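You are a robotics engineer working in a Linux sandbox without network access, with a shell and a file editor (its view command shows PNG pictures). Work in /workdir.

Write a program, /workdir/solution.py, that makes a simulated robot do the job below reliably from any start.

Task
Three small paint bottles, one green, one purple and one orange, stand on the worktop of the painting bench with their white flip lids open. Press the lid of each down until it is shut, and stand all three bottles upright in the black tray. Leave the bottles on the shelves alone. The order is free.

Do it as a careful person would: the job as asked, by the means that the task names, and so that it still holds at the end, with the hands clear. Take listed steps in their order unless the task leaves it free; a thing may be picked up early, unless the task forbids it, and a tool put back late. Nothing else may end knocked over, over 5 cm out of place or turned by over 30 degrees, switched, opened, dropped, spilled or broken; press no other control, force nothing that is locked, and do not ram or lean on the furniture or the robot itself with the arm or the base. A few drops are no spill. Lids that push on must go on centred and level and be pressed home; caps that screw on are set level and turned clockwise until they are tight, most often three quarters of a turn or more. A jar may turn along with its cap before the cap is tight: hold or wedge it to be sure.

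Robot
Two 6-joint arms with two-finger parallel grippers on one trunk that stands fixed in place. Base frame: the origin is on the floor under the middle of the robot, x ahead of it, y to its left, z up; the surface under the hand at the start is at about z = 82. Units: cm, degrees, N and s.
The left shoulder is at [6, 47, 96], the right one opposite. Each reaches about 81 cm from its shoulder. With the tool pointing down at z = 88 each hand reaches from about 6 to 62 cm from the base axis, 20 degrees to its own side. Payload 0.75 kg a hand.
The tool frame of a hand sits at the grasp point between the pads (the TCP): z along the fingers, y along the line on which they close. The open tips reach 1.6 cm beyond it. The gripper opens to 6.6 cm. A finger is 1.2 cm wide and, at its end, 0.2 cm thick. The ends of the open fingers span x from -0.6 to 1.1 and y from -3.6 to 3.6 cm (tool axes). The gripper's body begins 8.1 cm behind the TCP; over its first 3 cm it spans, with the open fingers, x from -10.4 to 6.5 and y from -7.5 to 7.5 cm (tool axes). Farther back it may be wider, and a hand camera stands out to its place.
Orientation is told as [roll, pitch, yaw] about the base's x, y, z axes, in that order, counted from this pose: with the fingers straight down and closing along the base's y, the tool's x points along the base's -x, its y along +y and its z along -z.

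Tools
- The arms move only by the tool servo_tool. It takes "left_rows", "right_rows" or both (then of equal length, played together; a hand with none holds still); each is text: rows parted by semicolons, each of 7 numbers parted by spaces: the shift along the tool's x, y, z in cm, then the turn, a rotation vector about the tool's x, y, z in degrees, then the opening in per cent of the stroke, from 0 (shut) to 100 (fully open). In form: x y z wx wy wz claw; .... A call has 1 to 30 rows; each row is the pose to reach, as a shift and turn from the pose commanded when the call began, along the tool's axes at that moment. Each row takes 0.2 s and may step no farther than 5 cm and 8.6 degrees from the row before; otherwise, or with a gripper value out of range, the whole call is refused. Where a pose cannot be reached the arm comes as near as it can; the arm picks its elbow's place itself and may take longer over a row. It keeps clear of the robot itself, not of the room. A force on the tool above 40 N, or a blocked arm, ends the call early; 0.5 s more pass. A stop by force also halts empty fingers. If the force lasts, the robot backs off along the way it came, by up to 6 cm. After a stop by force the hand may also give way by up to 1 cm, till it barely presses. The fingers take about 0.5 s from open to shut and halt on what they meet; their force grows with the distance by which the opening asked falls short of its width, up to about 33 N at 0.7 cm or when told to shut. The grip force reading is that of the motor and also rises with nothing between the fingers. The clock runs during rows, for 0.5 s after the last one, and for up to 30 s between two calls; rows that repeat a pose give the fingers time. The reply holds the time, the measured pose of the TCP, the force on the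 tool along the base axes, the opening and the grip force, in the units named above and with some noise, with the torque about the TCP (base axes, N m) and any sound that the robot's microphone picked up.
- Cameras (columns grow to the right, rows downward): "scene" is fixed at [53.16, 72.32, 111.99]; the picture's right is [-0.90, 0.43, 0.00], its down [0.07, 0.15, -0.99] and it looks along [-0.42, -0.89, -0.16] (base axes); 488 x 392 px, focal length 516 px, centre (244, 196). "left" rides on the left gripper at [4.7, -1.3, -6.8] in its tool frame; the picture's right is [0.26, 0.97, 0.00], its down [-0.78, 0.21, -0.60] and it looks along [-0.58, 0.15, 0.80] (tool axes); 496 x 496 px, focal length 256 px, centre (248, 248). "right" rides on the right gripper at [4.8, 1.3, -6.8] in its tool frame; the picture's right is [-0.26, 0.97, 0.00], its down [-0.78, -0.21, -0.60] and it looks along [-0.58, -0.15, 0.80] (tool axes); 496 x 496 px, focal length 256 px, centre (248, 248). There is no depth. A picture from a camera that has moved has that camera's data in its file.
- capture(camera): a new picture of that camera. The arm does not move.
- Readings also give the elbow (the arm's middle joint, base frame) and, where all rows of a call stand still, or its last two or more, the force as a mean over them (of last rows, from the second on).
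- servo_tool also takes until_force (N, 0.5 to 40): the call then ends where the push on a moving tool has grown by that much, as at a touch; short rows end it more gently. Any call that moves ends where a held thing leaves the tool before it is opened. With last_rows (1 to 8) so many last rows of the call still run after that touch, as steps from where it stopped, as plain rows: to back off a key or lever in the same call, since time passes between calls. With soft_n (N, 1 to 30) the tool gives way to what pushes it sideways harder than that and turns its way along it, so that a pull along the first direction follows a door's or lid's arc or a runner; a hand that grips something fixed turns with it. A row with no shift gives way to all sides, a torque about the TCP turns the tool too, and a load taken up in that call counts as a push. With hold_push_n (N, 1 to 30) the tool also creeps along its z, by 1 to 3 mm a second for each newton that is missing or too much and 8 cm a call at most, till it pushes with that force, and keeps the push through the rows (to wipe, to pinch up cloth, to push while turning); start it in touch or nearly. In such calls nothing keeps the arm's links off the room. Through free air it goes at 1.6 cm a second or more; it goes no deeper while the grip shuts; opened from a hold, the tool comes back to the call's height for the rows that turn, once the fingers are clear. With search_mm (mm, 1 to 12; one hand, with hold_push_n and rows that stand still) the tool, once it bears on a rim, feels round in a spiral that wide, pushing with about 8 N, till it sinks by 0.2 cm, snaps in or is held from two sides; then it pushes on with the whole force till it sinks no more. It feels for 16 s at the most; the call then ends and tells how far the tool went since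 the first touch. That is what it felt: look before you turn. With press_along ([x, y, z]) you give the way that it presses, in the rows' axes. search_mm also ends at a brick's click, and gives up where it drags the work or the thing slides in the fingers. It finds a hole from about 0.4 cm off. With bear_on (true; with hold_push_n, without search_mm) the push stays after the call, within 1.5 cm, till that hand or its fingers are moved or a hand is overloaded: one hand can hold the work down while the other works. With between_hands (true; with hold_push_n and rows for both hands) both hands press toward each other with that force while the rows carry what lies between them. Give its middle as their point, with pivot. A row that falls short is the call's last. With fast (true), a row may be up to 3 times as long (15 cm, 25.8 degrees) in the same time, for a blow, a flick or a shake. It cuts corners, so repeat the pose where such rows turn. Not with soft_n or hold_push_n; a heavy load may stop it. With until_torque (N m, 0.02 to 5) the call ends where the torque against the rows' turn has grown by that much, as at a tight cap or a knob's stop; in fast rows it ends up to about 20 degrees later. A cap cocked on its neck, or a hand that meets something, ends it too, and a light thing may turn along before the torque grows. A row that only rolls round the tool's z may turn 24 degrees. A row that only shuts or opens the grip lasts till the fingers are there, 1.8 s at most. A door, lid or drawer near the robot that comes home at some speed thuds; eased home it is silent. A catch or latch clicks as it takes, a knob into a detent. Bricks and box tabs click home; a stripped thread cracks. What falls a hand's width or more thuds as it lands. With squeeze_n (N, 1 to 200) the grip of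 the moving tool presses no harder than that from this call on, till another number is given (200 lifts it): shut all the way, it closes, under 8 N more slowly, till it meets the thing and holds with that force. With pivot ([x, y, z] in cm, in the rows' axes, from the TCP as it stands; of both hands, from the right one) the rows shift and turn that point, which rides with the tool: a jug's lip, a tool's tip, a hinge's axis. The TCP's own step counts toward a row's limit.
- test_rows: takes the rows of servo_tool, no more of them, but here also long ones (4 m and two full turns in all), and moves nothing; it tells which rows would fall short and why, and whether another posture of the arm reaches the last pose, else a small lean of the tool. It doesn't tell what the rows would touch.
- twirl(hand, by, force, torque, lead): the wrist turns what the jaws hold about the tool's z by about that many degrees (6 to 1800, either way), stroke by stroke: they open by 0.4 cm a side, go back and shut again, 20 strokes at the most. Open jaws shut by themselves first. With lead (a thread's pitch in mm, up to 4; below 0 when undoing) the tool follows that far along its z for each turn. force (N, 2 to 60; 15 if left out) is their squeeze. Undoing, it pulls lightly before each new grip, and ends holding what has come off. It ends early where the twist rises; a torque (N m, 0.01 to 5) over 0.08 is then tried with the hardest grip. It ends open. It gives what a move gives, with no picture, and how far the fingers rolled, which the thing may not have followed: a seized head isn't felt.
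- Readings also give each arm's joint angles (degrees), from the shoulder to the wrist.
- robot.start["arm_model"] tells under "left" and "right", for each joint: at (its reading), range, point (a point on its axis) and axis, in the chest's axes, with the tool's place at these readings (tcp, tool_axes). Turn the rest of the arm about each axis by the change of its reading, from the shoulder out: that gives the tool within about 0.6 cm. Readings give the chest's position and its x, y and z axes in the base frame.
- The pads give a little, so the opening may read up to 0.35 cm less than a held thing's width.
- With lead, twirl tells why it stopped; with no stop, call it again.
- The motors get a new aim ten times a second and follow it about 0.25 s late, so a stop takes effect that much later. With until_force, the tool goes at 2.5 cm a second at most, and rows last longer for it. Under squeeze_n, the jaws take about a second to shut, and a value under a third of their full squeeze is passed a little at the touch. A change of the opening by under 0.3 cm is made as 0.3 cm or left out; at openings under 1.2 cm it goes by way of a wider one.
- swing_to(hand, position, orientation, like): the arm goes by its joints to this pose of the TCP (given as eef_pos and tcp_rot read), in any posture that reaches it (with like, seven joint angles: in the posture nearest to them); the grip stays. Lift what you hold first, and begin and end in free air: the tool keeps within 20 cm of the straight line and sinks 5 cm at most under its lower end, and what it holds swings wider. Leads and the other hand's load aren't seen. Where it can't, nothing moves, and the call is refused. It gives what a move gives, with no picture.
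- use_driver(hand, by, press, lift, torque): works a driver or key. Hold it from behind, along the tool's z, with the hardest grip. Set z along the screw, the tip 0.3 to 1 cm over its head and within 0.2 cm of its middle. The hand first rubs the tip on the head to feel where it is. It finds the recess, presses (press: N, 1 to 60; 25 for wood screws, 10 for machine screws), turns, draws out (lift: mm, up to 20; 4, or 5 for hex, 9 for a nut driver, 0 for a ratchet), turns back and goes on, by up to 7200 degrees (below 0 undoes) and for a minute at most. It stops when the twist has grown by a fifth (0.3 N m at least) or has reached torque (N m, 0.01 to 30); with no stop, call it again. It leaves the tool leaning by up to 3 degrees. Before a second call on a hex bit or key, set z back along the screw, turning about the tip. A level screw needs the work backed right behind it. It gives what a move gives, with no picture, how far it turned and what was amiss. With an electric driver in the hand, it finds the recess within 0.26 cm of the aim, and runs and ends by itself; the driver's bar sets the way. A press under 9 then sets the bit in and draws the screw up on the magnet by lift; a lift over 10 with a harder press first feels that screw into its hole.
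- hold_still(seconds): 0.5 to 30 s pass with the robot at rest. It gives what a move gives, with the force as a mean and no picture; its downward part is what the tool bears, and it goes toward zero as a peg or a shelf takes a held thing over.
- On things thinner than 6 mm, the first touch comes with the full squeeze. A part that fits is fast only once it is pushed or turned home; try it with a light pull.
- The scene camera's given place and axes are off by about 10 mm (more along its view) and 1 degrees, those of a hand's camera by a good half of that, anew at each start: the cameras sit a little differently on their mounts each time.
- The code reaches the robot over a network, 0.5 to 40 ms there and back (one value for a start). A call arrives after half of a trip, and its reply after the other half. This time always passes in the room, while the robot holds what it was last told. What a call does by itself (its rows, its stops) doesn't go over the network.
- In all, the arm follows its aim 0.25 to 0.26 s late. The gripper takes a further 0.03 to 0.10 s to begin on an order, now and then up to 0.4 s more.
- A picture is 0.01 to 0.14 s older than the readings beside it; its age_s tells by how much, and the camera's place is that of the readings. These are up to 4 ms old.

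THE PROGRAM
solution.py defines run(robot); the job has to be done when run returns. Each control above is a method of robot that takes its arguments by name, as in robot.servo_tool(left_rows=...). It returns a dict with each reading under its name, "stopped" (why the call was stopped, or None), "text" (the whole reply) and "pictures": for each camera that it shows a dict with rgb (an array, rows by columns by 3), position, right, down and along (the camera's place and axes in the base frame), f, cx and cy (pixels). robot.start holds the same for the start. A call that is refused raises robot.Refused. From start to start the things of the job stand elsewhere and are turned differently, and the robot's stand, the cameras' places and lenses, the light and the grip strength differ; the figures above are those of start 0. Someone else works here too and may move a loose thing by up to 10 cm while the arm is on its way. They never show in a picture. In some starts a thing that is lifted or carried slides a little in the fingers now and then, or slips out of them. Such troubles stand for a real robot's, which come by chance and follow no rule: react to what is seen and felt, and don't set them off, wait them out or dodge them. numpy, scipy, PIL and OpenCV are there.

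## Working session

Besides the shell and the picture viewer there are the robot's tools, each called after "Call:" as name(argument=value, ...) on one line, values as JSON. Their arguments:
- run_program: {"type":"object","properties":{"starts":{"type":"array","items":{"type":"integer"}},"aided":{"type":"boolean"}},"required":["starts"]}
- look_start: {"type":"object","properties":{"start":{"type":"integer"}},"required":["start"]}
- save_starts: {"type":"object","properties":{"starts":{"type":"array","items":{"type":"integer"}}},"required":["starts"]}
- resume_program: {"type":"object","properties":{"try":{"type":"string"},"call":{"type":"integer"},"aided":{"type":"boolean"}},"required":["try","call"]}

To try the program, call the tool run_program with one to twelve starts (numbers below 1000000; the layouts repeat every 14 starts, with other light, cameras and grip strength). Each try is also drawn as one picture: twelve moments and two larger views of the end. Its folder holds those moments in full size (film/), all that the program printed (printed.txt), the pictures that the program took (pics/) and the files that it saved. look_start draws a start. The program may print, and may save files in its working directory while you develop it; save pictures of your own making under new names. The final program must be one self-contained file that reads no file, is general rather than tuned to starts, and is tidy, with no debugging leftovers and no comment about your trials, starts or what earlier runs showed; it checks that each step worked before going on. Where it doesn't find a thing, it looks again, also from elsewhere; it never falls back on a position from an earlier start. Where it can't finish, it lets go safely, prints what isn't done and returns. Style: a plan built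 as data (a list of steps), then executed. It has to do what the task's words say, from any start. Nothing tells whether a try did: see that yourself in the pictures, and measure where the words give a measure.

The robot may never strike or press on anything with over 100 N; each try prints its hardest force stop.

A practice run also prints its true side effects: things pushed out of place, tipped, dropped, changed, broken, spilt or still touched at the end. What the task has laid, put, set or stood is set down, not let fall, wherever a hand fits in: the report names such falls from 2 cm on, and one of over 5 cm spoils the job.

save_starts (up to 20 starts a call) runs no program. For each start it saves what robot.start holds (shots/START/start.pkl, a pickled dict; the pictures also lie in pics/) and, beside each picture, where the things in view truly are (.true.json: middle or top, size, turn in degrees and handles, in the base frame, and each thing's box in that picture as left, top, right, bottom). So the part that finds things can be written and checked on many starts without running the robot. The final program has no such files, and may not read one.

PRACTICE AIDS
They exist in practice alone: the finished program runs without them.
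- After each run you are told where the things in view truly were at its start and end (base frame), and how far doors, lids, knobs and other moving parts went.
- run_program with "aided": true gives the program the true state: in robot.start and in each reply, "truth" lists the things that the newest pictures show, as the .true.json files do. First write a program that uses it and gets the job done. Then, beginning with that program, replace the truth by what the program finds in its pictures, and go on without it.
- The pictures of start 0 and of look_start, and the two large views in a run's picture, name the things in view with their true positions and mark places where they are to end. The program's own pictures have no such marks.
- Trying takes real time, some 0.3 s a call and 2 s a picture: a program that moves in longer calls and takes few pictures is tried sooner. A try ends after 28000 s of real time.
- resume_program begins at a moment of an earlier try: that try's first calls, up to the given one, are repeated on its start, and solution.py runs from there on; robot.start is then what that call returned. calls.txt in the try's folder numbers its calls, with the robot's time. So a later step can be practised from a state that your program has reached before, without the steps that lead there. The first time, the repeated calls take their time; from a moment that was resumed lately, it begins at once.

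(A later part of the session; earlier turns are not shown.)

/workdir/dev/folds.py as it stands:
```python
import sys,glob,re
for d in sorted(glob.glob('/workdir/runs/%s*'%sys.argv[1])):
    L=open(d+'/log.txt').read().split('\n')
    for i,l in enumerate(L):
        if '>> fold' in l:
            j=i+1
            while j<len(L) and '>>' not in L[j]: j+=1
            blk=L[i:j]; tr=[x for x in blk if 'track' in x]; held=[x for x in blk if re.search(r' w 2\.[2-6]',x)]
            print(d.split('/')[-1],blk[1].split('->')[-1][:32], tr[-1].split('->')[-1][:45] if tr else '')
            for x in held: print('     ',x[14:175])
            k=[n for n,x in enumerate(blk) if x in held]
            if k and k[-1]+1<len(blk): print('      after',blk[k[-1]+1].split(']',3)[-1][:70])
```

Call:
run_program(starts=[3,11,12,13,1,9], aided=true)

```text
start 3: the program ran to its end; ended at 545 s after 310 calls; force stops 0; side effects: none; picture: runs/010_start3/film.png
truly, at the start (base frame, cm): flip lid middle [43.1, 7.0, 92.4], turned to 100.0 degrees (shut 0.0, open 150.0); settled paint bottle middle [44.2, 8.6, 86.5], turned 145.0 degrees; block tray top [37.7, -12.5, 82.4], turned 67.0 degrees; flip lid middle [50.9, -33.1, 92.4], turned to 100.0 degrees (shut 0.0, open 150.0); settled paint bottle middle [49.2, -34.0, 86.5], turned -61.0 degrees; flip lid middle [36.0, 26.1, 92.4], turned to 100.0 degrees (shut 0.0, open 150.0); settled paint bottle middle [35.0, 27.7, 86.5], turned -148.0 degrees; soil block tray middle [37.7, -12.5, 83.2], turned 67.0 degrees; medium clay pot middle [59.5, -16.0, 87.3], turned 148.0 degrees; wide paint brush middle [53.8, 3.7, 83.1], turned 0.0 degrees; wooden name board middle [57.5, 74.0, 82.4], turned -87.0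 degrees; wide paint brush middle [56.5, 3.5, 83.1], turned 0.0 degrees; wide paint brush middle [59.2, 3.3, 83.1], turned 0.0 degrees; banded clay pot middle [61.0, -30.0, 87.3], turned -91.0 degrees; ceramic brush rest middle [58.0, 4.5, 82.3], turned -90.0 degrees; wide paint brush middle [61.9, 3.1, 83.1], turned 0.0 degrees
truly, at the end (base frame, cm): flip lid middle [37.0, -8.5, 92.0], turned to -0.0 degrees (shut 0.0, open 150.0); settled paint bottle middle [37.0, -8.5, 86.9], turned -27.0 degrees; block tray top [37.7, -12.5, 82.4], turned 67.0 degrees; flip lid middle [33.6, -16.1, 92.0], turned to -0.0 degrees (shut 0.0, open 150.0); settled paint bottle middle [33.6, -16.1, 86.9], turned -26.0 degrees; flip lid middle [44.0, -7.9, 92.0], turned to -0.0 degrees (shut 0.0, open 150.0); settled paint bottle middle [44.0, -7.9, 86.9], turned -154.0 degrees; red paint jar middle [57.0, 35.0, 84.6], turned -90.0 degrees; copper plant tag middle [55.5, -52.0, 82.1], turned -84.0 degrees; river pebble middle [57.0, -41.9, 83.1], turned 104.0 degrees; yellow paint jar middle [57.0, 27.5, 84.6], turned -90.0 degrees; copper plant tag middle [55.5, -61.0, 82.1], turned -88.0 degrees; banded clay pot middle [61.0, -30.0, 87.3], turned -91.0 degrees; tags and pebbles drawer middle [43.4, -45.3, 69.7], slid to 0.0 (shut 0.0, open 33.0); soil block tray middle [37.7, -12.5, 83.2], turned 67.0 degrees; blue paint jar middle [57.0, 20.0, 84.6], turned -90.0 degrees
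truly, parts that move: flip lid turns from 0 (shut) to 150 (open) degrees: 100 at the start, 100 to 100 on the way, 100 at the end; flip lid turns from 0 (shut) to 150 (open) degrees: 100 at the start, 100 to 100 on the way, 100 at the end; flip lid turns from 0 (shut) to 150 (open) degrees: 100 at the start, 100 to 100 on the way, 100 at the end; tags and pebbles drawer slides from 0 (shut) to 330 (open) mm: 0 at the start, 0 to 0 on the way, 0 at the end; dryer switch turns from 0 (shut) to 44 (open) degrees: -0 at the start, -0 to -0 on the way, -0 at the end; banding wheel speed dial turns from 0 (shut) to 140 (open) degrees: 0 at the start, 0 to 0 on the way, 0 at the end; markers drawer slides from 0 (shut) to 330 (open) mm: 0 at the start, 0 to 0 on the way, 0 at the end; flip lid turns from 0 (shut) to 150 (open) degrees: 100 at the start, 100 to 100 on the way, 100 at the end
shut_lid: the green bottle is not where it was
put_in_tray: the orange bottle is not where it was
put_in_tray: the orange bottle is not where it was
put_in_tray: the orange bottle is not where it was

start 11: the program ran to its end; ended at 292 s after 177 calls; force stops 0; side effects: none; picture: runs/010_start11/film.png
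truly, at the start (base frame, cm): flip lid middle [47.7, 16.7, 92.4], turned to 100.0 degrees (shut 0.0, open 150.0); settled paint bottle middle [49.1, 15.4, 86.5], turned 45.0 degrees; block tray top [37.7, -1.7, 82.4], turned -97.0 degrees; flip lid middle [44.9, -19.7, 92.4], turned to 100.0 degrees (shut 0.0, open 150.0); settled paint bottle middle [43.1, -19.2, 86.5], turned -106.0 degrees; flip lid middle [33.6, 17.2, 92.4], turned to 100.0 degrees (shut 0.0, open 150.0); settled paint bottle middle [32.0, 16.1, 86.5], turned -54.0 degrees; soil block tray middle [37.7, -1.7, 83.2], turned -97.0 degrees; wooden name board middle [57.5, 74.0, 82.4], turned -87.0 degrees; wide paint brush middle [53.8, 3.7, 83.1], turned 0.0 degrees; brushes drawer middle [43.4, 65.3, 69.7], slid to 0.0 (shut 0.0, open 33.0); small clay saucer middle [59.5, 89.0, 83.1], turned 173.0 degrees; wide paint brush middle [56.5, 3.5, 83.1], turned 0.0 degrees; medium clay pot middle [59.5, -16.0, 87.3], turned 147.0 degrees; ceramic brush rest middle [58.0, 4.5, 82.3], turned -90.0 degrees; wide paint brush middle [59.2, 3.3, 83.1], turned 0.0 degrees
truly, at the end (base frame, cm): flip lid middle [38.4, 5.1, 92.0], turned to -0.0 degrees (shut 0.0, open 150.0); settled paint bottle middle [38.4, 5.1, 86.9], turned 10.0 degrees; block tray top [37.7, -1.7, 82.4], turned -97.0 degrees; flip lid middle [36.8, -8.3, 92.0], turned to -0.0 degrees (shut 0.0, open 150.0); settled paint bottle middle [36.9, -8.3, 86.9], turned -69.0 degrees; flip lid middle [37.7, -1.7, 92.0], turned to -0.0 degrees (shut 0.0, open 150.0); settled paint bottle middle [37.7, -1.7, 86.9], turned -68.0 degrees; river pebble middle [57.0, -41.9, 83.1], turned 104.0 degrees; red paint jar middle [57.0, 35.0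, 84.6], turned -90.0 degrees; copper plant tag middle [55.5, -52.0, 82.1], turned -84.0 degrees; yellow paint jar middle [57.0, 27.5, 84.6], turned -90.0 degrees; copper plant tag middle [55.5, -61.0, 82.1], turned -88.0 degrees; banded clay pot middle [61.0, -30.0, 87.3], turned -91.0 degrees; tags and pebbles drawer middle [43.4, -45.3, 69.7], slid to 0.0 (shut 0.0, open 33.0); blue paint jar middle [57.0, 20.0, 84.6], turned -90.0 degrees
truly, parts that move: flip lid turns from 0 (shut) to 150 (open) degrees: 100 at the start, 100 to 100.1 on the way, 100.1 at the end; flip lid turns from 0 (shut) to 150 (open) degrees: 100 at the start, 100 to 100 on the way, 100 at the end; flip lid turns from 0 (shut) to 150 (open) degrees: 100 at the start, 100 to 100 on the way, 100 at the end; brushes drawer slides from 0 (shut) to 330 (open) mm: 0 at the start, 0 to 0 on the way, 0 at the end; tags and pebbles drawer slides from 0 (shut) to 330 (open) mm: 0 at the start, 0 to 0 on the way, 0 at the end; markers drawer slides from 0 (shut) to 330 (open) mm: 0 at the start, 0 to 0 on the way, 0 at the end; flip lid turns from 0 (shut) to 150 (open) degrees: 101 at the start, 101 to 101 on the way, 101 at the end; flip lid turns from 0 (shut) to 150 (open) degrees: 72.5 at the start, -0 to 72.5 on the way, -0 at the end

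start 12: the program ran to its end; ended at 285 s after 172 calls; force stops 0; side effects: none; picture: runs/010_start12/film.png
truly, at the start (base frame, cm): flip lid middle [39.0, 16.6, 92.4], turned to 100.0 degrees (shut 0.0, open 150.0); settled paint bottle middle [38.8, 14.7, 86.5], turned -6.0 degrees; block tray top [34.5, -10.1, 82.4], turned -53.0 degrees; flip lid middle [39.9, -30.5, 92.4], turned to 100.0 degrees (shut 0.0, open 150.0); settled paint bottle middle [38.9, -32.1, 86.5], turned -32.0 degrees; flip lid middle [39.5, 22.8, 92.4], turned to 100.0 degrees (shut 0.0, open 150.0); settled paint bottle middle [37.7, 22.1, 86.5], turned -69.0 degrees; soil block tray middle [34.5, -10.1, 83.2], turned -53.0 degrees; wide paint brush middle [53.8, 3.7, 83.1], turned 0.0 degrees; blue paint jar middle [57.0, 20.0, 84.6], turned -90.0 degrees; wide paint brush middle [56.5, 3.5, 83.1], turned 0.0 degrees; yellow paint jar middle [57.0, 27.5, 84.6], turned -90.0 degrees; ceramic brush rest middle [58.0, 4.5, 82.3], turned -90.0 degrees; wide paint brush middle [59.2, 3.3, 83.1], turned 0.0 degrees; markers drawer middle [43.4, 10.0, 69.7], slid to 0.0 (shut 0.0, open 33.0); wide paint brush middle [61.9, 3.1, 83.1], turned 0.0 degrees
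truly, at the end (base frame, cm): flip lid middle [35.4, -8.5, 92.0], turned to -0.0 degrees (shut 0.0, open 150.0); settled paint bottle middle [35.5, -8.5, 86.9], turned -116.0 degrees; block tray top [34.5, -10.1, 82.4], turned -53.0 degrees; flip lid middle [39.1, -13.5, 92.0], turned to -0.0 degrees (shut 0.0, open 150.0); settled paint bottle middle [39.1, -13.5, 86.9], turned -11.0 degrees; flip lid middle [30.3, -4.1, 92.0], turned to -0.0 degrees (shut 0.0, open 150.0); settled paint bottle middle [30.3, -4.1, 86.9], turned -78.0 degrees; river pebble middle [57.0, -41.9, 83.1], turned 104.0 degrees; copper plant tag middle [55.5, -52.0, 82.1], turned -84.0 degrees; red paint jar middle [57.0, 35.0, 84.6], turned -90.0 degrees; copper plant tag middle [55.5, -61.0, 82.1], turned -88.0 degrees; yellow paint jar middle [57.0, 27.5, 84.6], turned -90.0 degrees; banded clay pot middle [61.0, -30.0, 87.3], turned -91.0 degrees; tags and pebbles drawer middle [43.4, -45.3, 69.7], slid to 0.0 (shut 0.0, open 33.0); soil block tray middle [34.5, -10.1, 83.2], turned -53.0 degrees; blue paint jar middle [57.0, 20.0, 84.6], turned -90.0 degrees
truly, parts that move: flip lid turns from 0 (shut) to 150 (open) degrees: 100 at the start, 100 to 100 on the way, 100 at the end; flip lid turns from 0 (shut) to 150 (open) degrees: 100 at the start, 36.6 to 100 on the way, 36.6 at the end; flip lid turns from 0 (shut) to 150 (open) degrees: 100 at the start, 100 to 100 on the way, 100 at the end; markers drawer slides from 0 (shut) to 330 (open) mm: 0 at the start, 0 to 0 on the way, 0 at the end; tags and pebbles drawer slides from 0 (shut) to 330 (open) mm: 0 at the start, 0 to 0 on the way, 0 at the end; dryer switch turns from 0 (shut) to 44 (open) degrees: -0 at the start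, -0 to -0 on the way, -0 at the end; flip lid turns from 0 (shut) to 150 (open) degrees: 100.1 at the start, 100.1 to 100.1 on the way, 100.1 at the end; flip lid turns from 0 (shut) to 150 (open) degrees: 69.9 at the start, 69.9 to 69.9 on the way, 69.9 at the end

start 13: the program ran to its end; ended at 338 s after 197 calls; force stops 0; side effects: none; picture: runs/010_start13/film.png
truly, at the start (base frame, cm): flip lid middle [49.9, 13.8, 92.4], turned to 100.0 degrees (shut 0.0, open 150.0); settled paint bottle middle [49.4, 15.6, 86.5], turned -164.0 degrees; block tray top [30.6, -5.8, 82.4], turned 87.0 degrees; flip lid middle [33.6, -19.8, 92.4], turned to 100.0 degrees (shut 0.0, open 150.0); settled paint bottle middle [31.8, -20.4, 86.5], turned -73.0 degrees; flip lid middle [29.5, 30.8, 92.4], turned to 100.0 degrees (shut 0.0, open 150.0); settled paint bottle middle [29.8, 28.9, 86.5], turned 9.0 degrees; soil block tray middle [30.6, -5.8, 83.2], turned 87.0 degrees; wide paint brush middle [53.8, 3.7, 83.1], turned 0.0 degrees; medium clay pot middle [59.5, -16.0, 87.3], turned 148.0 degrees; wide paint brush middle [56.5, 3.5, 83.1], turned 0.0 degrees; wide paint brush middle [59.2, 3.3, 83.1], turned 0.0 degrees; ceramic brush rest middle [58.0, 4.5, 82.3], turned -90.0 degrees; wide paint brush middle [61.9, 3.1, 83.1], turned 0.0 degrees; banded clay pot middle [61.0, -30.0, 87.3], turned -91.0 degrees; markers drawer middle [43.4, 10.0, 69.7], slid to 0.0 (shut 0.0, open 33.0)
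truly, at the end (base frame, cm): flip lid middle [31.3, -5.0, 92.0], turned to -0.0 degrees (shut 0.0, open 150.0); settled paint bottle middle [31.3, -5.1, 86.9], turned 172.0 degrees; flip lid middle [31.0, -11.5, 92.0], turned to -0.0 degrees (shut 0.0, open 150.0); settled paint bottle middle [31.1, -11.4, 86.9], turned -66.0 degrees; flip lid middle [32.1, 1.2, 92.0], turned to -0.0 degrees (shut 0.0, open 150.0); settled paint bottle middle [32.1, 1.2, 86.9], turned -47.0 degrees; river pebble middle [57.0, -41.9, 83.1], turned 104.0 degrees; copper plant tag middle [55.5, -52.0, 82.1], turned -84.0 degrees; copper plant tag middle [55.5, -61.0, 82.1], turned -88.0 degrees; banded clay pot middle [61.0, -30.0, 87.3], turned -91.0 degrees; tags and pebbles drawer middle [43.4, -45.3, 69.7], slid to 0.0 (shut 0.0, open 33.0); blue paint jar middle [57.0, 20.0, 84.6], turned -90.0 degrees
truly, parts that move: flip lid turns from 0 (shut) to 150 (open) degrees: 100 at the start, 100 to 100 on the way, 100 at the end; flip lid turns from 0 (shut) to 150 (open) degrees: 100 at the start, 100 to 100 on the way, 100 at the end; flip lid turns from 0 (shut) to 150 (open) degrees: 100 at the start, 100 to 100 on the way, 100 at the end; markers drawer slides from 0 (shut) to 330 (open) mm: 0 at the start, 0 to 0 on the way, 0 at the end; tags and pebbles drawer slides from 0 (shut) to 330 (open) mm: 0 at the start, 0 to 0 on the way, 0 at the end; banding wheel speed dial turns from 0 (shut) to 140 (open) degrees: 0 at the start, 0 to 0 on the way, 0 at the end; dryer switch turns from 0 (shut) to 44 (open) degrees: -0 at the start, -0 to -0 on the way, -0 at the end; flip lid turns from 0 (shut) to 150 (open) degrees: 100.1 at the start, -0 to 100.1 on the way, -0 at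 the end

start 1: the program ran to its end; ended at 282 s after 167 calls; force stops 0; side effects: none; picture: runs/010_start1/film.png
truly, at the start (base frame, cm): flip lid middle [50.7, 32.6, 92.4], turned to 100.0 degrees (shut 0.0, open 150.0); settled paint bottle middle [49.9, 34.4, 86.5], turned -156.0 degrees; block tray top [35.3, 0.4, 82.4], turned 93.0 degrees; flip lid middle [36.1, -13.9, 92.4], turned to 100.0 degrees (shut 0.0, open 150.0); settled paint bottle middle [34.6, -15.1, 86.5], turned -51.0 degrees; flip lid middle [36.8, 32.9, 92.4], turned to 100.0 degrees (shut 0.0, open 150.0); settled paint bottle middle [37.9, 34.5, 86.5], turned 144.0 degrees; soil block tray middle [35.3, 0.4, 83.2], turned 93.0 degrees; wide paint brush middle [53.8, 8.7, 83.1], turned 0.0 degrees; medium clay pot middle [59.5, -11.0, 87.3], turned 147.0 degrees; wide paint brush middle [56.5, 8.5, 83.1], turned 0.0 degrees; ceramic brush rest middle [58.0, 9.5, 82.3], turned -90.0 degrees; wide paint brush middle [59.2, 8.3, 83.1], turned 0.0 degrees; wide paint brush middle [61.9, 8.1, 83.1], turned 0.0 degrees; markers drawer middle [43.4, 15.0, 69.7], slid to 0.0 (shut 0.0, open 33.0); banded clay pot middle [61.0, -25.0, 87.3], turned -91.0 degrees
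truly, at the end (base frame, cm): flip lid middle [35.1, 7.1, 92.0], turned to -0.0 degrees (shut 0.0, open 150.0); settled paint bottle middle [35.1, 7.0, 86.9], turned 151.0 degrees; block tray top [35.3, 0.4, 82.4], turned 93.0 degrees; flip lid middle [35.2, -5.2, 92.0], turned to -0.0 degrees (shut 0.0, open 150.0); settled paint bottle middle [35.3, -5.2, 86.9], turned -44.0 degrees; flip lid middle [35.3, 1.1, 92.0], turned to -0.0 degrees (shut 0.0, open 150.0); settled paint bottle middle [35.2, 1.1, 86.9], turned 78.0 degrees; red paint jar middle [57.0, 40.0, 84.6], turned -90.0 degrees; copper plant tag middle [55.5, -47.0, 82.1], turned -84.0 degrees; river pebble middle [57.0, -36.9, 83.1], turned 104.0 degrees; copper plant tag middle [55.5, -56.0, 82.1], turned -88.0 degrees; yellow paint jar middle [57.0, 32.5, 84.6], turned -90.0 degrees; blue paint jar middle [57.0, 25.0, 84.6], turned -90.0 degrees; tags and pebbles drawer middle [43.4, -40.3, 69.7], slid to 0.0 (shut 0.0, open 33.0); banded clay pot middle [61.0, -25.0, 87.3], turned -91.0 degrees; painted pebble middle [57.0, -68.1, 83.1], turned 131.0 degrees
truly, parts that move: flip lid turns from 0 (shut) to 150 (open) degrees: 100 at the start, 100 to 100 on the way, 100 at the end; flip lid turns from 0 (shut) to 150 (open) degrees: 100 at the start, 100 to 100 on the way, 100 at the end; flip lid turns from 0 (shut) to 150 (open) degrees: 100 at the start, 100 to 100 on the way, 100 at the end; markers drawer slides from 0 (shut) to 330 (open) mm: 0 at the start, 0 to 0 on the way, 0 at the end; tags and pebbles drawer slides from 0 (shut) to 330 (open) mm: 0 at the start, 0 to 0 on the way, 0 at the end; dryer switch turns from 0 (shut) to 44 (open) degrees: -0 at the start, -0 to -0 on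 the way, -0 at the end; flip lid turns from 0 (shut) to 150 (open) degrees: 100 at the start, 100 to 100 on the way, 100 at the end; flip lid turns from 0 (shut) to 150 (open) degrees: 71.9 at the start, 71.9 to 71.9 on the way, 71.9 at the end

start 9: the program ran to its end; ended at 296 s after 174 calls; force stops 0; side effects: none; picture: runs/010_start9/film.png
truly, at the start (base frame, cm): flip lid middle [35.6, 24.2, 92.4], turned to 100.0 degrees (shut 0.0, open 150.0); settled paint bottle middle [33.7, 23.9, 86.5], turned -82.0 degrees; block tray top [35.9, -6.1, 82.4], turned -118.0 degrees; flip lid middle [32.7, -35.2, 92.4], turned to 100.0 degrees (shut 0.0, open 150.0); settled paint bottle middle [34.5, -36.0, 86.5], turned 66.0 degrees; flip lid middle [41.6, 21.0, 92.4], turned to 100.0 degrees (shut 0.0, open 150.0); settled paint bottle middle [43.2, 22.1, 86.5], turned 125.0 degrees; soil block tray middle [35.9, -6.1, 83.2], turned -118.0 degrees; medium clay pot middle [59.5, -16.0, 87.3], turned 148.0 degrees; wide paint brush middle [53.8, 3.7, 83.1], turned 0.0 degrees; wide paint brush middle [56.5, 3.5, 83.1], turned 0.0 degrees; wide paint brush middle [59.2, 3.3, 83.1], turned 0.0 degrees; ceramic brush rest middle [58.0, 4.5, 82.3], turned -90.0 degrees; wide paint brush middle [61.9, 3.1, 83.1], turned 0.0 degrees; banded clay pot middle [61.0, -30.0, 87.3], turned -91.0 degrees; blue paint jar middle [57.0, 20.0, 84.6], turned -90.0 degrees
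truly, at the end (base frame, cm): flip lid middle [35.5, -0.2, 92.0], turned to -0.0 degrees (shut 0.0, open 150.0); settled paint bottle middle [35.5, -0.2, 86.9], turned -101.0 degrees; block tray top [35.9, -6.1, 82.4], turned -118.0 degrees; flip lid middle [32.9, -12.5, 92.0], turned to -0.0 degrees (shut 0.0, open 150.0); settled paint bottle middle [32.8, -12.5, 86.9], turned 96.0 degrees; flip lid middle [36.1, -6.3, 92.0], turned to -0.0 degrees (shut 0.0, open 150.0); settled paint bottle middle [36.1, -6.4, 86.9], turned -168.0 degrees; river pebble middle [57.0, -41.9, 83.1], turned 104.0 degrees; copper plant tag middle [55.5, -52.0, 82.1], turned -84.0 degrees; copper plant tag middle [55.5, -61.0, 82.1], turned -88.0 degrees; banded clay pot middle [61.0, -30.0, 87.3], turned -91.0 degrees; tags and pebbles drawer middle [43.4, -45.3, 69.7], slid to 0.0 (shut 0.0, open 33.0)
truly, parts that move: flip lid turns from 0 (shut) to 150 (open) degrees: 100 at the start, 100 to 100 on the way, 100 at the end; flip lid turns from 0 (shut) to 150 (open) degrees: 100 at the start, 20.6 to 100 on the way, 20.6 at the end; flip lid turns from 0 (shut) to 150 (open) degrees: 100 at the start, 100 to 100 on the way, 100 at the end; tags and pebbles drawer slides from 0 (shut) to 330 (open) mm: 0 at the start, 0 to 0 on the way, 0 at the end; banding wheel speed dial turns from 0 (shut) to 140 (open) degrees: 0 at the start, 0 to 0 on the way, 0 at the end; markers drawer slides from 0 (shut) to 330 (open) mm: 0 at the start, 0 to 0 on the way, 0 at the end; flip lid turns from 0 (shut) to 150 (open) degrees: 100.7 at the start, 100.7 to 100.7 on the way, 100.7 at the end; flip lid turns from 0 (shut) to 150 (open) degrees: 70.7 at the start, -0 to 70.7 on the way,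 -0 at the end
```

```bash
cd /workdir/runs/010_start3; grep -v 'find_' log.txt | grep -v '   \. ' | cut -c1-190 | head -150
```

```text
  10.1    calibrate left -> True 0.1s
  14.1    calibrate right -> True 0.1s
  14.1 >> search  (tray green orange purple)
  22.3    record_tray  pic5 <tray [ 35.9 -10.4  82.1] 70 s0.91> -> None 0.0s
  22.3 >> make_ready  green
  22.3 >> inspect  green
  29.7    track  pic6 green 3.0 -> <green [45.   8.7 90.5] h-126 lid101 tilt0> 0.7s
  29.7 >> shut_lid  green
  29.7 >> fold  <green [45.   8.7 90.5] h-126 lid101 tilt0>
  29.7    fold  <green [45.   8.7 90.5] h-126 lid101 tilt0> -> (left ([ 0 15 15] 29.5)) 0.1s
  36.9    track  pic7 green 3.0 -> <green [44.8  8.5 91.2] h-125 lid102 tilt0> 0.1s
  41.4    track  pic8 green 1.5 -> <green [44.6  8.2 91.2] h-126 lid100 tilt0> 0.1s
  52.0 >> fold  <green [44.6  8.2 91.2] h-126 lid70 tilt0>
  52.0    fold  <green [44.6  8.2 91.2] h-126 lid70 tilt0> -> (left ([ 0  5 15] 28.2)) 0.1s
  54.0    track  pic9 green 3.0 -> None 0.1s
  54.0 !! fold the green bottle is not where it was
  54.0 !! shut_lid the green bottle is not where it was
  54.0 >> recover 
  54.0 >> search  (tray green orange purple)
  69.8 >> make_ready  purple
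  69.8 >> inspect  purple
  73.6    track  pic13 purple 3.0 -> <purple [ 49.2 -33.6  91.1] h31 lid98 tilt0> 0.8s
  73.6 >> shut_lid  purple
  73.6 >> fold  <purple [ 49.2 -33.6  91.1] h31 lid98 tilt0>
  73.6    fold  <purple [ 49.2 -33.6  91.1] h31 lid98 tilt0> -> (right ([0 5 0] 28.1)) 0.1s
  77.3    track  pic14 purple 3.0 -> <purple [ 49.1 -33.4  91.1] h32 lid99 tilt0> 0.1s
  82.0    track  pic15 purple 1.5 -> <purple [ 49.3 -33.7  90.9] h30 lid100 tilt0> 0.1s
  91.9 >> fold  <purple [ 49.3 -33.7  90.9] h30 lid72 tilt0>
  91.9    fold  <purple [ 49.3 -33.7  90.9] h30 lid72 tilt0> -> (right ([0 5 0] 29.5)) 0.0s
  94.5    track  pic16 purple 3.0 -> <purple [ 49.  -33.3  91.3] h33 lid74 tilt0> 0.1s
  96.4    track  pic17 purple 1.5 -> <purple [ 49.  -33.6  91.1] h32 lid75 tilt0> 0.1s
 106.2 >> press  <purple [ 49.  -33.6  91.1] h32 lid46 tilt0>
 106.2    press  <purple [ 49.  -33.6  91.1] h32 lid46 tilt0> -> (right R(yaw-58 lean0)) 0.1s
 110.4    track  pic18 purple 3.0 -> <purple [ 48.8 -33.5  91. ] h29 lid37 tilt0> 0.2s
 119.2 >> put_in_tray  purple
 119.2 >> carry  <purple [ 48.8 -33.5  91. ] h29 lid0 tilt0> 
 119.2    carry  <purple [ 48.8 -33.5  91. ] h29 lid0 tilt0>  -> (right R(yaw17 lean10)) 0.1s
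 119.2 >> pick  right <purple [ 48.8 -33.5  91. ] h29 lid0 tilt0> R(yaw17 lean10)
 122.9    track  pic19 purple 3.0 -> <purple [ 48.9 -33.4  91.1] h31 lid-0 tilt0> 0.0s
 124.5    track  pic20 purple 1.5 -> <purple [ 49.  -33.8  91.1] h32 lid0 tilt0> 0.0s
 130.3    load pic22 slip [-0.07  0.05  1.25] match 0.98 <purple [ 49.2 -33.6  95.3] h32 lid0 tilt1>
 135.5    load pic23 slip [-0.04  0.    0.  ] match 0.95 <purple [ 33.8 -16.4  95.2] h63 lid0 tilt1>
 135.5    clear_in_tray  pic23 [ 33.7 -16.3  82.4] -> True 0.0s
 135.5 >> set_down  [ 33.7 -16.3  82.4] R(yaw48 lean10)
 143.4 >> confirm  purple
 143.4 >> inspect  purple
 146.4    track  pic24 purple 3.0 -> <purple [ 33.2 -15.6  92.2] h14 lid-0 tilt0> 0.0s
 146.4 >> make_ready  green
 146.4 >> inspect  green
 157.3    track  pic25 green 3.0 -> <green [47.1 15.9 83.8] h151 lid92 tilt90> 1.3s
 157.3 >> stand_up  <green [47.1 15.9 83.8] h151 lid92 tilt90>
 157.3 !! stand_up no hand can get at the green bottle
 157.3 !! stand_up no hand can get at the green bottle
 157.3 >> carry  <green [47.1 15.9 83.8] h151 lid92 tilt90> 
 157.3    carry  <green [47.1 15.9 83.8] h151 lid92 tilt90>  -> (left R(yaw-119 lean0)) 1.1s
 157.3 >> pick  left <green [47.1 15.9 83.8] h151 lid92 tilt90> R(yaw-119 lean0)
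 167.3    track  pic26 green 3.0 -> <green [45.9 15.6 83.3] h150 lid91 tilt90> 0.1s
 168.7    track  pic27 green 3.0 -> <green [45.8 15.6 83.4] h151 lid92 tilt90> 0.1s
 172.6    track  pic28 green 1.5 -> <green [45.7 15.2 83.3] h151 lid92 tilt90> 0.1s
 178.1    load pic30 slip [0.08 0.   0.62] match 0.96 <green [45.7 15.3 87.7] h151 lid92 tilt89>
 182.1    load pic31 slip [0.25 0.25 3.38] match 0.93 <green [39.2 13.1 88.2] h110 lid92 tilt87>
 182.1 >> set_down  [36. 12. 82.] R(yaw-159 lean3)
 192.2 >> inspect  green
 196.8    record_tray  pic32 <tray [ 37.2 -11.6  79.6] 65 s0.82> -> None 0.0s
 196.8    track  pic32 green 3.0 -> <green [38.9 13.6 82.7] h112 lid90 tilt90> 0.9s
 196.8 >> stand_up  <green [38.9 13.6 82.7] h112 lid90 tilt90>
 196.8    stand_up  <green [38.9 13.6 82.7] h112 lid90 tilt90> -> (left R(yaw22 lean29)) 0.1s
 196.8 >> pick  left <green [38.9 13.6 82.7] h112 lid90 tilt90> R(yaw22 lean29)
 205.3    track  pic33 green 3.0 -> <green [38.9 13.8 82.4] h110 lid91 tilt90> 0.1s
 210.1    track  pic34 green 1.5 -> <green [38.9 13.5 82.5] h110 lid91 tilt90> 0.1s
 216.8    load pic36 slip [0. 0. 0.] match 0.98 <green [38.8 13.8 86.7] h110 lid91 tilt90>
 223.5    load pic37 slip [ 0.28 -0.55 -7.12] match 0.6 <green [34.9 12.2 93.7] h105 lid91 tilt7>
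 223.5 >> set_down  [35.9 12.4 82. ] R(yaw20 lean53)
 234.6 >> inspect  green
 239.3    record_tray  pic38 <tray [ 38.3 -12.1  80.3] 66 s0.89> -> None 0.0s
 239.3    track  pic38 green 3.0 -> <green [35.8 13.5 90.8] h95 lid89 tilt0> 0.8s
 239.3 >> shut_lid  green
 239.3 >> fold  <green [35.8 13.5 90.8] h95 lid89 tilt0>
 239.3    fold  <green [35.8 13.5 90.8] h95 lid89 tilt0> -> (left ([ 0 10  0] 23.7)) 0.0s
 247.1    track  pic39 green 3.0 -> <green [35.4 14.3 90.4] h95 lid92 tilt0> 0.1s
 248.2    track  pic40 green 3.0 -> <green [35.3 14.4 90.4] h95 lid89 tilt0> 0.1s
 251.0    track  pic41 green 1.5 -> <green [35.1 14.  90.3] h94 lid92 tilt0> 0.1s
 262.3 >> fold  <green [35.1 14.  90.3] h94 lid68 tilt0>
 262.3    fold  <green [35.1 14.  90.3] h94 lid68 tilt0> -> (left ([ 0 15  0] 25.9)) 0.0s
 264.5    track  pic42 green 3.0 -> <green [35.4 14.4 90.1] h94 lid68 tilt0> 0.1s
 267.5    track  pic43 green 1.5 -> <green [35.  14.  90.2] h94 lid66 tilt0> 0.1s
 279.4 >> press  <green [35.  14.  90.2] h94 lid41 tilt0>
 279.4    press  <green [35.  14.  90.2] h94 lid41 tilt0> -> (left R(yaw-4 lean0)) 0.1s
 283.6    track  pic44 green 3.0 -> <green [36.  13.9 91. ] h105 lid17 tilt0> 0.2s
 292.4 >> put_in_tray  green
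 292.4 >> carry  <green [36.  13.9 91. ] h105 lid0 tilt0> 
 292.4    carry  <green [36.  13.9 91. ] h105 lid0 tilt0>  -> (left R(yaw-33 lean30)) 2.4s
 292.4 >> pick  left <green [36.  13.9 91. ] h105 lid0 tilt0> R(yaw-33 lean30)
 297.6    track  pic45 green 3.0 -> <green [35.6 12.8 91.2] h108 lid-0 tilt0> 0.0s
 298.6    track  pic46 green 3.0 -> <green [35.6 12.8 91.4] h103 lid-0 tilt0> 0.0s
 301.2    track  pic47 green 1.5 -> <green [35.4 12.7 91.1] h100 lid0 tilt0> 0.0s
 307.0    load pic49 slip [0. 0. 0.] match 0.96 <green [35.4 12.8 95.7] h101 lid0 tilt0>
 312.0    load pic50 slip [0.04 0.   0.  ] match 0.96 <green [36.7 -9.2 95.3] h72 lid0 tilt0>
 312.0    track  pic50 purple 2.0 -> None 0.0s
 312.0    record_tray  pic50 <tray [ 38.2 -12.5  81.4] 65 s0.82> -> None 0.0s
 312.0    clear_in_tray  pic50 [36.6 -9.  82.4] -> True 0.1s
 312.0 >> set_down  [36.6 -9.  82.4] R(yaw-61 lean30)
 321.5 >> confirm  green
 321.5 >> inspect  green
 330.2    track  pic51 green 3.0 -> <green [36.7 -8.2 92.2] h-1 lid-0 tilt0> 0.0s
 330.2 >> make_ready  orange
 330.2 >> inspect  orange
 337.4    track  pic52 orange 3.0 -> <orange [35.6 28.2 90.9] h-59 lid99 tilt0> 0.9s
 337.4 >> shut_lid  orange
 337.4 >> fold  <orange [35.6 28.2 90.9] h-59 lid99 tilt0>
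 337.4    fold  <orange [35.6 28.2 90.9] h-59 lid99 tilt0> -> (left ([ 0 15  0] 28.3)) 0.0s
 341.2    track  pic53 orange 3.0 -> <orange [35.9 28.3 91. ] h-59 lid104 tilt0> 0.1s
 344.0    track  pic54 orange 1.5 -> <orange [35.8 28.  91.1] h-59 lid103 tilt0> 0.1s
 354.6 >> fold  <orange [35.8 28.  91.1] h-59 lid75 tilt0>
 354.6    fold  <orange [35.8 28.  91.1] h-59 lid75 tilt0> -> (left ([ 0 15  0] 32.8)) 0.0s
 356.7    track  pic55 orange 3.0 -> <orange [36.6 28.4 91.3] h-56 lid74 tilt0> 0.1s
 357.8    track  pic56 orange 3.0 -> <orange [36.6 28.4 91.2] h-56 lid74 tilt0> 0.1s
 359.8    track  pic57 orange 1.5 -> <orange [36.5 28.2 91.1] h-57 lid72 tilt0> 0.1s
 369.6 >> press  <orange [36.5 28.2 91.1] h-57 lid39 tilt0>
 369.6    press  <orange [36.5 28.2 91.1] h-57 lid39 tilt0> -> (left R(yaw28 lean0)) 0.1s
 373.6    track  pic58 orange 3.0 -> <orange [37.4 29.  91. ] h-58 lid39 tilt0> 0.2s
 383.4 >> put_in_tray  orange
 383.4 >> carry  <orange [37.4 29.  91. ] h-58 lid0 tilt0> 
 383.4    carry  <orange [37.4 29.  91. ] h-58 lid0 tilt0>  -> (left R(yaw-45 lean55)) 0.5s
 383.4 >> pick  left <orange [37.4 29.  91. ] h-58 lid0 tilt0> R(yaw-45 lean55)
 390.9    track  pic59 orange 3.0 -> <orange [35.3 26.6 90.8] h-54 lid0 tilt0> 0.0s
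 392.3    track  pic60 orange 3.0 -> None 0.0s
 392.3 !! pick the orange bottle is not where it was
 392.3 !! carry the orange bottle is not where it was
 392.3 !! put_in_tray the orange bottle is not where it was
 392.3 >> recover 
 395.5 >> search  (tray green orange purple)
 411.2 >> make_ready  orange
 411.2 >> inspect  orange
 415.4    track  pic63 orange 3.0 -> <orange [37.5 28.6 91.4] h-179 lid-0 tilt0> 0.0s
 415.4 >> shut_lid  orange
 415.4 >> put_in_tray  orange
 415.4 >> carry  <orange [37.5 28.6 91.4] h-179 lid-0 tilt0> 
 415.4    carry  <orange [37.5 28.6 91.4] h-179 lid-0 tilt0>  -> (left R(yaw-45 lean55)) 0.5s
 415.4 >> pick  left <orange [37.5 28.6 91.4] h-179 lid-0 tilt0> R(yaw-45 lean55)
 423.0    track  pic64 orange 3.0 -> None 0.0s
 423.0 !! pick the orange bottle is not where it was
 423.0 !! carry the orange bottle is not where it was
 423.0 !! put_in_tray the orange bottle is not where it was
 423.0 >> recover 
 426.2 >> search  (tray green orange purple)
 441.0 >> make_ready  orange
 441.0 >> inspect  orange
 444.9    track  pic67 orange 3.0 -> <orange [36.5 28.5 90.6] h-178 lid-0 tilt0> 0.0s
 444.9 >> shut_lid  orange
```

```bash
cd /workdir/dev; python folds.py 010 | cut -c1-170 | awk '/^010/{print; n=0; next} {n++; if (n>=2) print}' | cut -c1-160 | head -110
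```

```text
010_start1  (right ([ 0 10  0] 27.8)) 0.0s  <purple [ 34.7 -14.9  91.2] h38 lid100 tilt0
       r [ 35.42 -14.27  93.61] [0.2, -18.3, 37.3] w 2.46 f [12.3, 12.5, 0.7]  lid 71.9 btl [34.6, -14.8, 86.6] tilt 1 h 40.0 
      after   lid 71.9 btl [34.7, -14.8, 86.5] tilt 0 h 40.0 
010_start1  (right ([ 0 10  0] 30.3)) 0.0s  <purple [ 34.7 -14.6  91.3] h38 lid72 tilt0>
       r [ 34.88 -14.46  93.51] [0.1, -21.0, 38.8] w 2.46 f [11.5, 11.9, 3.0]  lid 40.9 btl [34.6, -14.5, 86.6] tilt 1 h 40.0 
      after   lid 40.8 btl [34.7, -14.5, 86.5] tilt 0 h 40.0 
010_start1  (left ([ 0 15  0] 28.7)) 0.0s  <orange [37.7 34.1 90.8] h-127 lid100 tilt0>
       l [37.19 33.09 93.27] [1.1, -13.6, -127.6] w 2.46 f [-13.4, 2.4, 8.9]  lid 73.3 btl [38.0, 34.4, 86.6] tilt 1 h -126.0 
      after   lid 73.2 btl [38.0, 34.5, 86.5] tilt 0 h -126.0 
010_start1  (left ([ 0 15  0] 29.4)) 0.0s  <orange [37.8 34.1 90.9] h-127 lid73 tilt0> 
       l [37.64 33.74 92.87] [0.8, -14.2, -127.0] w 2.46 f [-12.0, 3.1, 5.2]  lid 23.3 btl [38.0, 34.4, 86.6] tilt 1 h -126.0 
      after   lid 23.3 btl [38.1, 34.5, 86.5] tilt 0 h -126.0 
010_start1  (left ([0 5 0] 28.4)) 0.1s  <green [50.1 34.  90.9] h-67 lid98 tilt0> 0.
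       l [50.43 33.11 93.37] [0.7, -23.6, -66.9] w 2.46 f [16.8, -3.9, 2.7]  lid 71.2 btl [49.9, 34.3, 86.6] tilt 1 h -66.0 
      after   lid 71.2 btl [50.0, 34.3, 86.5] tilt 0 h -66.0 
010_start1  (left ([0 5 0] 27.8)) 0.1s  <green [50.2 34.  91. ] h-67 lid72 tilt0> 0.
       l [50.35 33.56 93.29] [0.5, -23.4, -66.1] w 2.46 f [16.1, -3.6, 3.5]  lid 41.7 btl [50.0, 34.2, 86.6] tilt 1 h -66.0 
      after   lid 41.6 btl [50.0, 34.2, 86.5] tilt 0 h -66.0 
010_start11  (left ([ 0 15  0] 28.7)) 0.0s  <orange [32.4 16.5 90.6] h34 lid101 tilt0> 0
       l [33.57 16.8  93.28] [-2.0, -14.1, 33.8] w 2.43 f [5.3, -4.9, 15.1]  lid 72.5 btl [32.0, 16.1, 86.5] tilt 0 h 36.0 
      after   lid 72.4 btl [31.9, 16.1, 86.5] tilt 0 h 36.0 
010_start11  (left ([ 0 15  0] 30.3)) 0.0s  <orange [32.4 16.5 90.7] h35 lid72 tilt0> 0.
       l [32.83 16.52 92.77] [-1.3, -15.3, 34.8] w 2.46 f [2.3, -2.4, 13.8]  lid 22.4 btl [32.0, 16.3, 86.6] tilt 2 h 37.0 
      after   lid 21.5 btl [31.9, 16.1, 86.5] tilt 0 h 37.0 
010_start11  (right ([0 5 0] 28.6)) 0.1s  <purple [ 43.5 -19.3  91.2] h-16 lid99 tilt0
       r [ 44.59 -19.79  93.65] [1.0, -24.0, -16.4] w 2.46 f [12.7, 10.4, 3.1]  lid 70.9 btl [43.1, -19.3, 86.6] tilt 1 h -16.0 
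      after   lid 70.9 btl [43.1, -19.4, 86.5] tilt 0 h -16.0 
010_start11  (right ([0 5 0] 28.3)) 0.0s  <purple [ 43.5 -19.4  91.3] h-16 lid71 tilt0
       r [ 43.81 -19.49  93.72] [0.6, -23.7, -16.3] w 2.46 f [12.0, 11.3, 3.0]  lid 42.3 btl [43.2, -19.4, 86.6] tilt 0 h -16.0 
      after   lid 42.2 btl [43.2, -19.4, 86.5] tilt 0 h -16.0 
010_start11  (left ([180  35   0] 28.0)) 0.1  <green [49.3 14.6 91.3] h135 lid100 tilt0> 0
       l [48.67 15.57 93.38] [0.3, -8.0, -45.2] w 2.46 f [-14.1, 12.0, 0.8]  lid 72.6 btl [49.1, 15.3, 86.5] tilt 0 h 134.0 
      after   lid 72.6 btl [49.1, 15.3, 86.5] tilt 0 h 134.0 
010_start11  (left ([180  35   0] 29.7)) 0.1  <green [49.2 14.6 91.4] h134 lid68 tilt0> 0.
       l [48.98 15.08 93.43] [0.3, -5.6, -46.0] w 2.43 f [-15.6, 14.0, 1.4]  lid 46.6 btl [48.8, 15.4, 86.6] tilt 4 h 133.0 
      after   lid 46.5 btl [48.6, 15.7, 86.5] tilt 0 h 133.0 
010_start12  (right ([ 0 15  0] 28.1)) 0.0s  <purple [ 38.7 -31.4  90.7] h54 lid100 tilt0
       r [ 39.59 -30.45  93.45] [-1.1, -14.5, 54.9] w 2.44 f [9.3, 5.3, 7.7]  lid 69.9 btl [38.9, -32.0, 86.6] tilt 1 h 58.0 
      after   lid 69.9 btl [38.9, -32.1, 86.5] tilt 0 h 58.0 
010_start12  (right ([ 0 15  0] 30.1)) 0.0s  <purple [ 38.8 -31.4  90.8] h55 lid69 tilt0>
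       r [ 39.11 -31.08  93.58] [-0.7, -16.6, 54.4] w 2.44 f [10.9, 5.1, 8.9]  lid 36.7 btl [38.9, -31.9, 86.6] tilt 2 h 58.0 
      after   lid 36.6 btl [39.0, -32.0, 86.5] tilt 0 h 58.0 
010_start12  (left ([ 0 15  0] 27.8)) 0.0s  <green [38.7 15.3 90.3] h83 lid100 tilt0> 0.
       l [39.14 16.11 93.03] [-1.3, -12.3, 82.7] w 2.48 f [-8.3, 11.3, 5.5]  lid 32.6 btl [38.7, 15.3, 86.6] tilt 1 h 83.0 lid 100.0 btl [37.7, 22.1, 86.5] tilt
      after   lid 32.5 btl [38.8, 15.2, 86.5] tilt 0 h 83.0 lid 100.0 btl [37.7, 2
010_start12  (left ([ 0 15  0] 30.6)) 0.0s  <green [38.8 15.8 90.5] h78 lid30 tilt0> 0.1
010_start12  (left ([ 0 15  0] 28.6)) 0.0s  <orange [38.  22.7 90.5] h20 lid100 tilt0> 0
       l [39.22 22.9  93.26] [-1.7, -14.7, 20.8] w 2.41 f [12.7, -9.2, 7.0]  lid 71.5 btl [37.5, 22.2, 86.6] tilt 1 h 23.0 
      after   lid 71.4 btl [37.6, 22.2, 86.5] tilt 0 h 23.0 
010_start12  (left ([ 0 15  0] 29.4)) 0.0s  <orange [37.9 22.8 90.7] h22 lid71 tilt0> 0.
       l [38.56 22.62 93.14] [-1.8, -14.8, 22.4] w 2.44 f [10.9, -10.1, 8.0]  lid 36.7 btl [37.6, 22.3, 86.6] tilt 0 h 25.0 
      after   lid 36.3 btl [37.6, 22.2, 86.5] tilt 0 h 25.0 
010_start13  (right ([ 0 15  0] 27.9)) 0.0s  <purple [ 32.2 -20.1  90.9] h12 lid102 tilt0
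       r [ 33.31 -19.68  93.44] [0.5, -13.8, 12.1] w 2.47 f [8.7, 10.1, 5.2]  lid 71.6 btl [31.8, -20.4, 86.6] tilt 1 h 16.0 
      after   lid 71.6 btl [31.8, -20.5, 86.5] tilt 0 h 16.0 
010_start13  (right ([ 0 15  0] 31.6)) 0.0s  <purple [ 32.2 -20.2  91. ] h11 lid71 tilt0>
       r [ 32.55 -19.88  93.29] [1.1, -17.7, 11.2] w 2.44 f [8.0, 9.2, 6.2]  lid 37.6 btl [31.8, -20.4, 86.6] tilt 2 h 15.0 
      after   lid 37.6 btl [31.8, -20.5, 86.5] tilt 0 h 15.0 
010_start13  (left ([  0 -15   0] 27.3)) 0.1  <green [49.7 15.4 91. ] h-67 lid115 tilt0> 0
       l [50.22 14.51 93.12] [0.6, -42.9, -67.3] w 2.5 f [16.4, -9.1, -1.1]  lid 78.1 btl [50.6, 15.6, 86.7] tilt 6 h -71.0 
      after   lid 78.2 btl [50.8, 15.2, 86.5] tilt 0 h -71.0 
010_start13  (left ([  0 -15   0] 23.0)) 0.1  <green [51.  14.9 90.9] h-71 lid81 tilt0> 0.
       l [51.25 14.58 93.01] [0.7, -38.3, -71.8] w 2.44 f [18.4, -9.8, -1.5]  lid 59.0 btl [51.5, 15.1, 86.7] tilt 4 h -69.0 
      after   lid 59.0 btl [51.6, 14.8, 86.5] tilt 0 h -69.0 
010_start13  (left ([  0 -15   0] 16.5)) 0.1  <green [51.8 14.5 90.9] h-68 lid61 tilt0> 0.
       l [51.83 14.25 92.66] [0.5, -31.9, -68.2] w 2.44 f [19.3, -10.5, -0.2]  lid 46.0 btl [52.1, 14.7, 86.6] tilt 4 h -68.0 
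      after   lid 45.9 btl [52.3, 14.4, 86.5] tilt 0 h -68.0 
010_start13  (left ([ 0 15  0] 28.7)) 0.0s  <orange [29.6 29.5 90.5] h98 lid99 tilt0> 0.
       l [29.85 30.48 93.25] [-1.6, -12.8, 98.8] w 2.42 f [-8.2, 11.2, 16.1]  lid 70.2 btl [29.8, 28.8, 86.5] tilt 0 h 99.0 
      after   lid 70.1 btl [29.8, 28.9, 86.5] tilt 0 h 99.0 
010_start13  (left ([ 0 15  0] 27.9)) 0.0s  <orange [29.7 29.5 90.6] h98 lid70 tilt0> 0.
       l [29.87 29.73 92.71] [-1.6, -11.9, 98.1] w 2.47 f [-4.8, 5.5, 10.2]  lid 19.3 btl [29.7, 28.9, 86.6] tilt 1 h 98.0 
      after   lid 18.3 btl [29.8, 28.8, 86.5] tilt 0 h 99.0 
010_start3  (left ([ 0 15 15] 29.5)) 0.1s  <green [44.6  8.2 91.2] h-126 lid100 tilt0> 
       l [43.92  7.59 93.41] [15.0, -14.9, -124.3] w 2.38 f [16.8, -15.7, 0.9]  lid 92.1 btl [44.0, 7.0, 87.1] tilt 21 h -124.0 
      after   btl [44.4, 10.6, 83.6] tilt 90 h -119.0 
010_start3  (left ([ 0  5 15] 28.2)) 0.1s  None 0.1s
010_start3  (right ([0 5 0] 28.1)) 0.1s  <purple [ 49.3 -33.7  90.9] h30 lid100 tilt0
       r [ 50.32 -33.67  93.41] [-1.2, -24.0, 30.2] w 2.46 f [14.2, 3.6, 1.8]  lid 73.0 btl [49.1, -34.0, 86.6] tilt 0 h 32.0 
      after   lid 73.0 btl [49.0, -34.0, 86.5] tilt 0 h 32.0 
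010_start3  (right ([0 5 0] 29.5)) 0.0s  <purple [ 49.  -33.6  91.1] h32 lid75 tilt0>
       r [ 49.52 -33.61  93.12] [-0.6, -25.4, 31.6] w 2.43 f [16.2, 4.0, 1.3]  lid 42.6 btl [48.8, -33.6, 86.6] tilt 1 h 34.0 
      after   lid 42.6 btl [48.8, -33.7, 86.5] tilt 0 h 34.0 
010_start3  (left ([ 0 10  0] 23.7)) 0.0s  <green [35.1 14.  90.3] h94 lid92 tilt0> 0.1
       l [35.39 15.28 93.34] [-1.1, -13.0, 95.2] w 2.43 f [-8.8, 14.1, 10.1]  lid 67.1 btl [35.1, 13.3, 86.5] tilt 0 h 96.0 
      after   lid 67.0 btl [35.1, 13.3, 86.5] tilt 0 h 95.0 
010_start3  (left ([ 0 15  0] 25.9)) 0.0s  <green [35.  14.  90.2] h94 lid66 tilt0> 0.1
       l [35.28 14.29 92.78] [-0.7, -10.3, 94.3] w 2.46 f [-8.7, 12.9, 8.0]  lid 23.1 btl [34.9, 13.3, 86.6] tilt 1 h 93.0 
      after   lid 24.1 btl [35.0, 13.2, 86.5] tilt 0 h 93.0 
010_start3  (left ([ 0 15  0] 28.3)) 0.0s  <orange [35.8 28.  91.1] h-59 lid103 tilt0> 
       l [36.35 27.   93.17] [0.6, -13.7, -58.9] w 2.46 f [11.5, -7.6, 0.1]  lid 72.9 btl [35.6, 27.9, 86.6] tilt 1 h -55.0 
      after   lid 72.9 btl [35.7, 27.9, 86.5] tilt 0 h -55.0 
010_start3  (left ([ 0 15  0] 32.8)) 0.0s  <orange [36.5 28.2 91.1] h-57 lid72 tilt0> 0
       l [36.5  27.78 92.81] [0.2, -17.6, -56.9] w 2.46 f [14.6, -7.6, -0.2]  lid 41.9 btl [36.4, 28.1, 86.6] tilt 2 h -52.0 
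      after   lid 42.1 btl [36.5, 28.0, 86.5] tilt 0 h -52.0 
010_start9  (left ([0 0 0] 28.8)) 0.1s  <orange [42.6 21.7 91. ] h-141 lid98 tilt0> 
       l [42.21 21.03 93.63] [0.8, -28.6, -141.4] w 2.45 f [-16.9, 6.3, 8.8]  lid 70.7 btl [43.0, 21.8, 86.5] tilt 0 h -144.0 
      after   lid 70.7 btl [43.0, 21.9, 86.5] tilt 0 h -144.0 
010_start9  (left ([0 0 0] 27.3)) 0.1s  <orange [42.5 21.4 91.1] h-141 lid71 tilt0> 
       l [42.31 21.38 93.  ] [0.3, -27.3, -139.8] w 2.44 f [-4.4, 1.5, 6.8]  lid 17.8 btl [42.8, 21.8, 86.6] tilt 3 h -142.0 
      after   lid 17.8 btl [43.0, 21.9, 86.5] tilt 0 h -142.0 
010_start9  (left ([ 0 15  0] 28.3)) 0.0s  <green [33.9 23.5 91.1] h12 lid99 tilt0> 0.1
       l [35.02 23.77 93.28] [-0.7, -13.6, 11.9] w 2.45 f [11.5, -9.5, 3.5]  lid 70.8 btl [33.8, 23.7, 86.6] tilt 1 h 7.0 
      after   lid 70.7 btl [33.7, 23.8, 86.5] tilt 0 h 7.0 
010_start9  (left ([ 0 15  0] 28.9)) 0.0s  <green [33.9 23.3 91.2] h11 lid71 tilt0> 0.1
       l [34.31 23.4  93.2 ] [-0.6, -14.2, 11.3] w 2.45 f [10.4, -9.7, 3.9]  lid 39.8 btl [33.9, 23.5, 86.6] tilt 2 h 7.0 
      after   lid 39.7 btl [33.8, 23.6, 86.5] tilt 0 h 7.0 
010_start9  (right ([ 0 15  0] 27.9)) 0.0s  <purple [ 34.2 -36.   91.1] h157 lid99 tilt0
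       r [ 33.16 -35.43  93.48] [-0.9, -12.7, 157.6] w 2.45 f [-15.6, -3.5, 10.0]  lid 71.3 btl [34.6, -36.0, 86.6] tilt 1 h 156.0 
      after   lid 70.7 btl [34.6, -36.0, 86.5] tilt 0 h 156.0 
```

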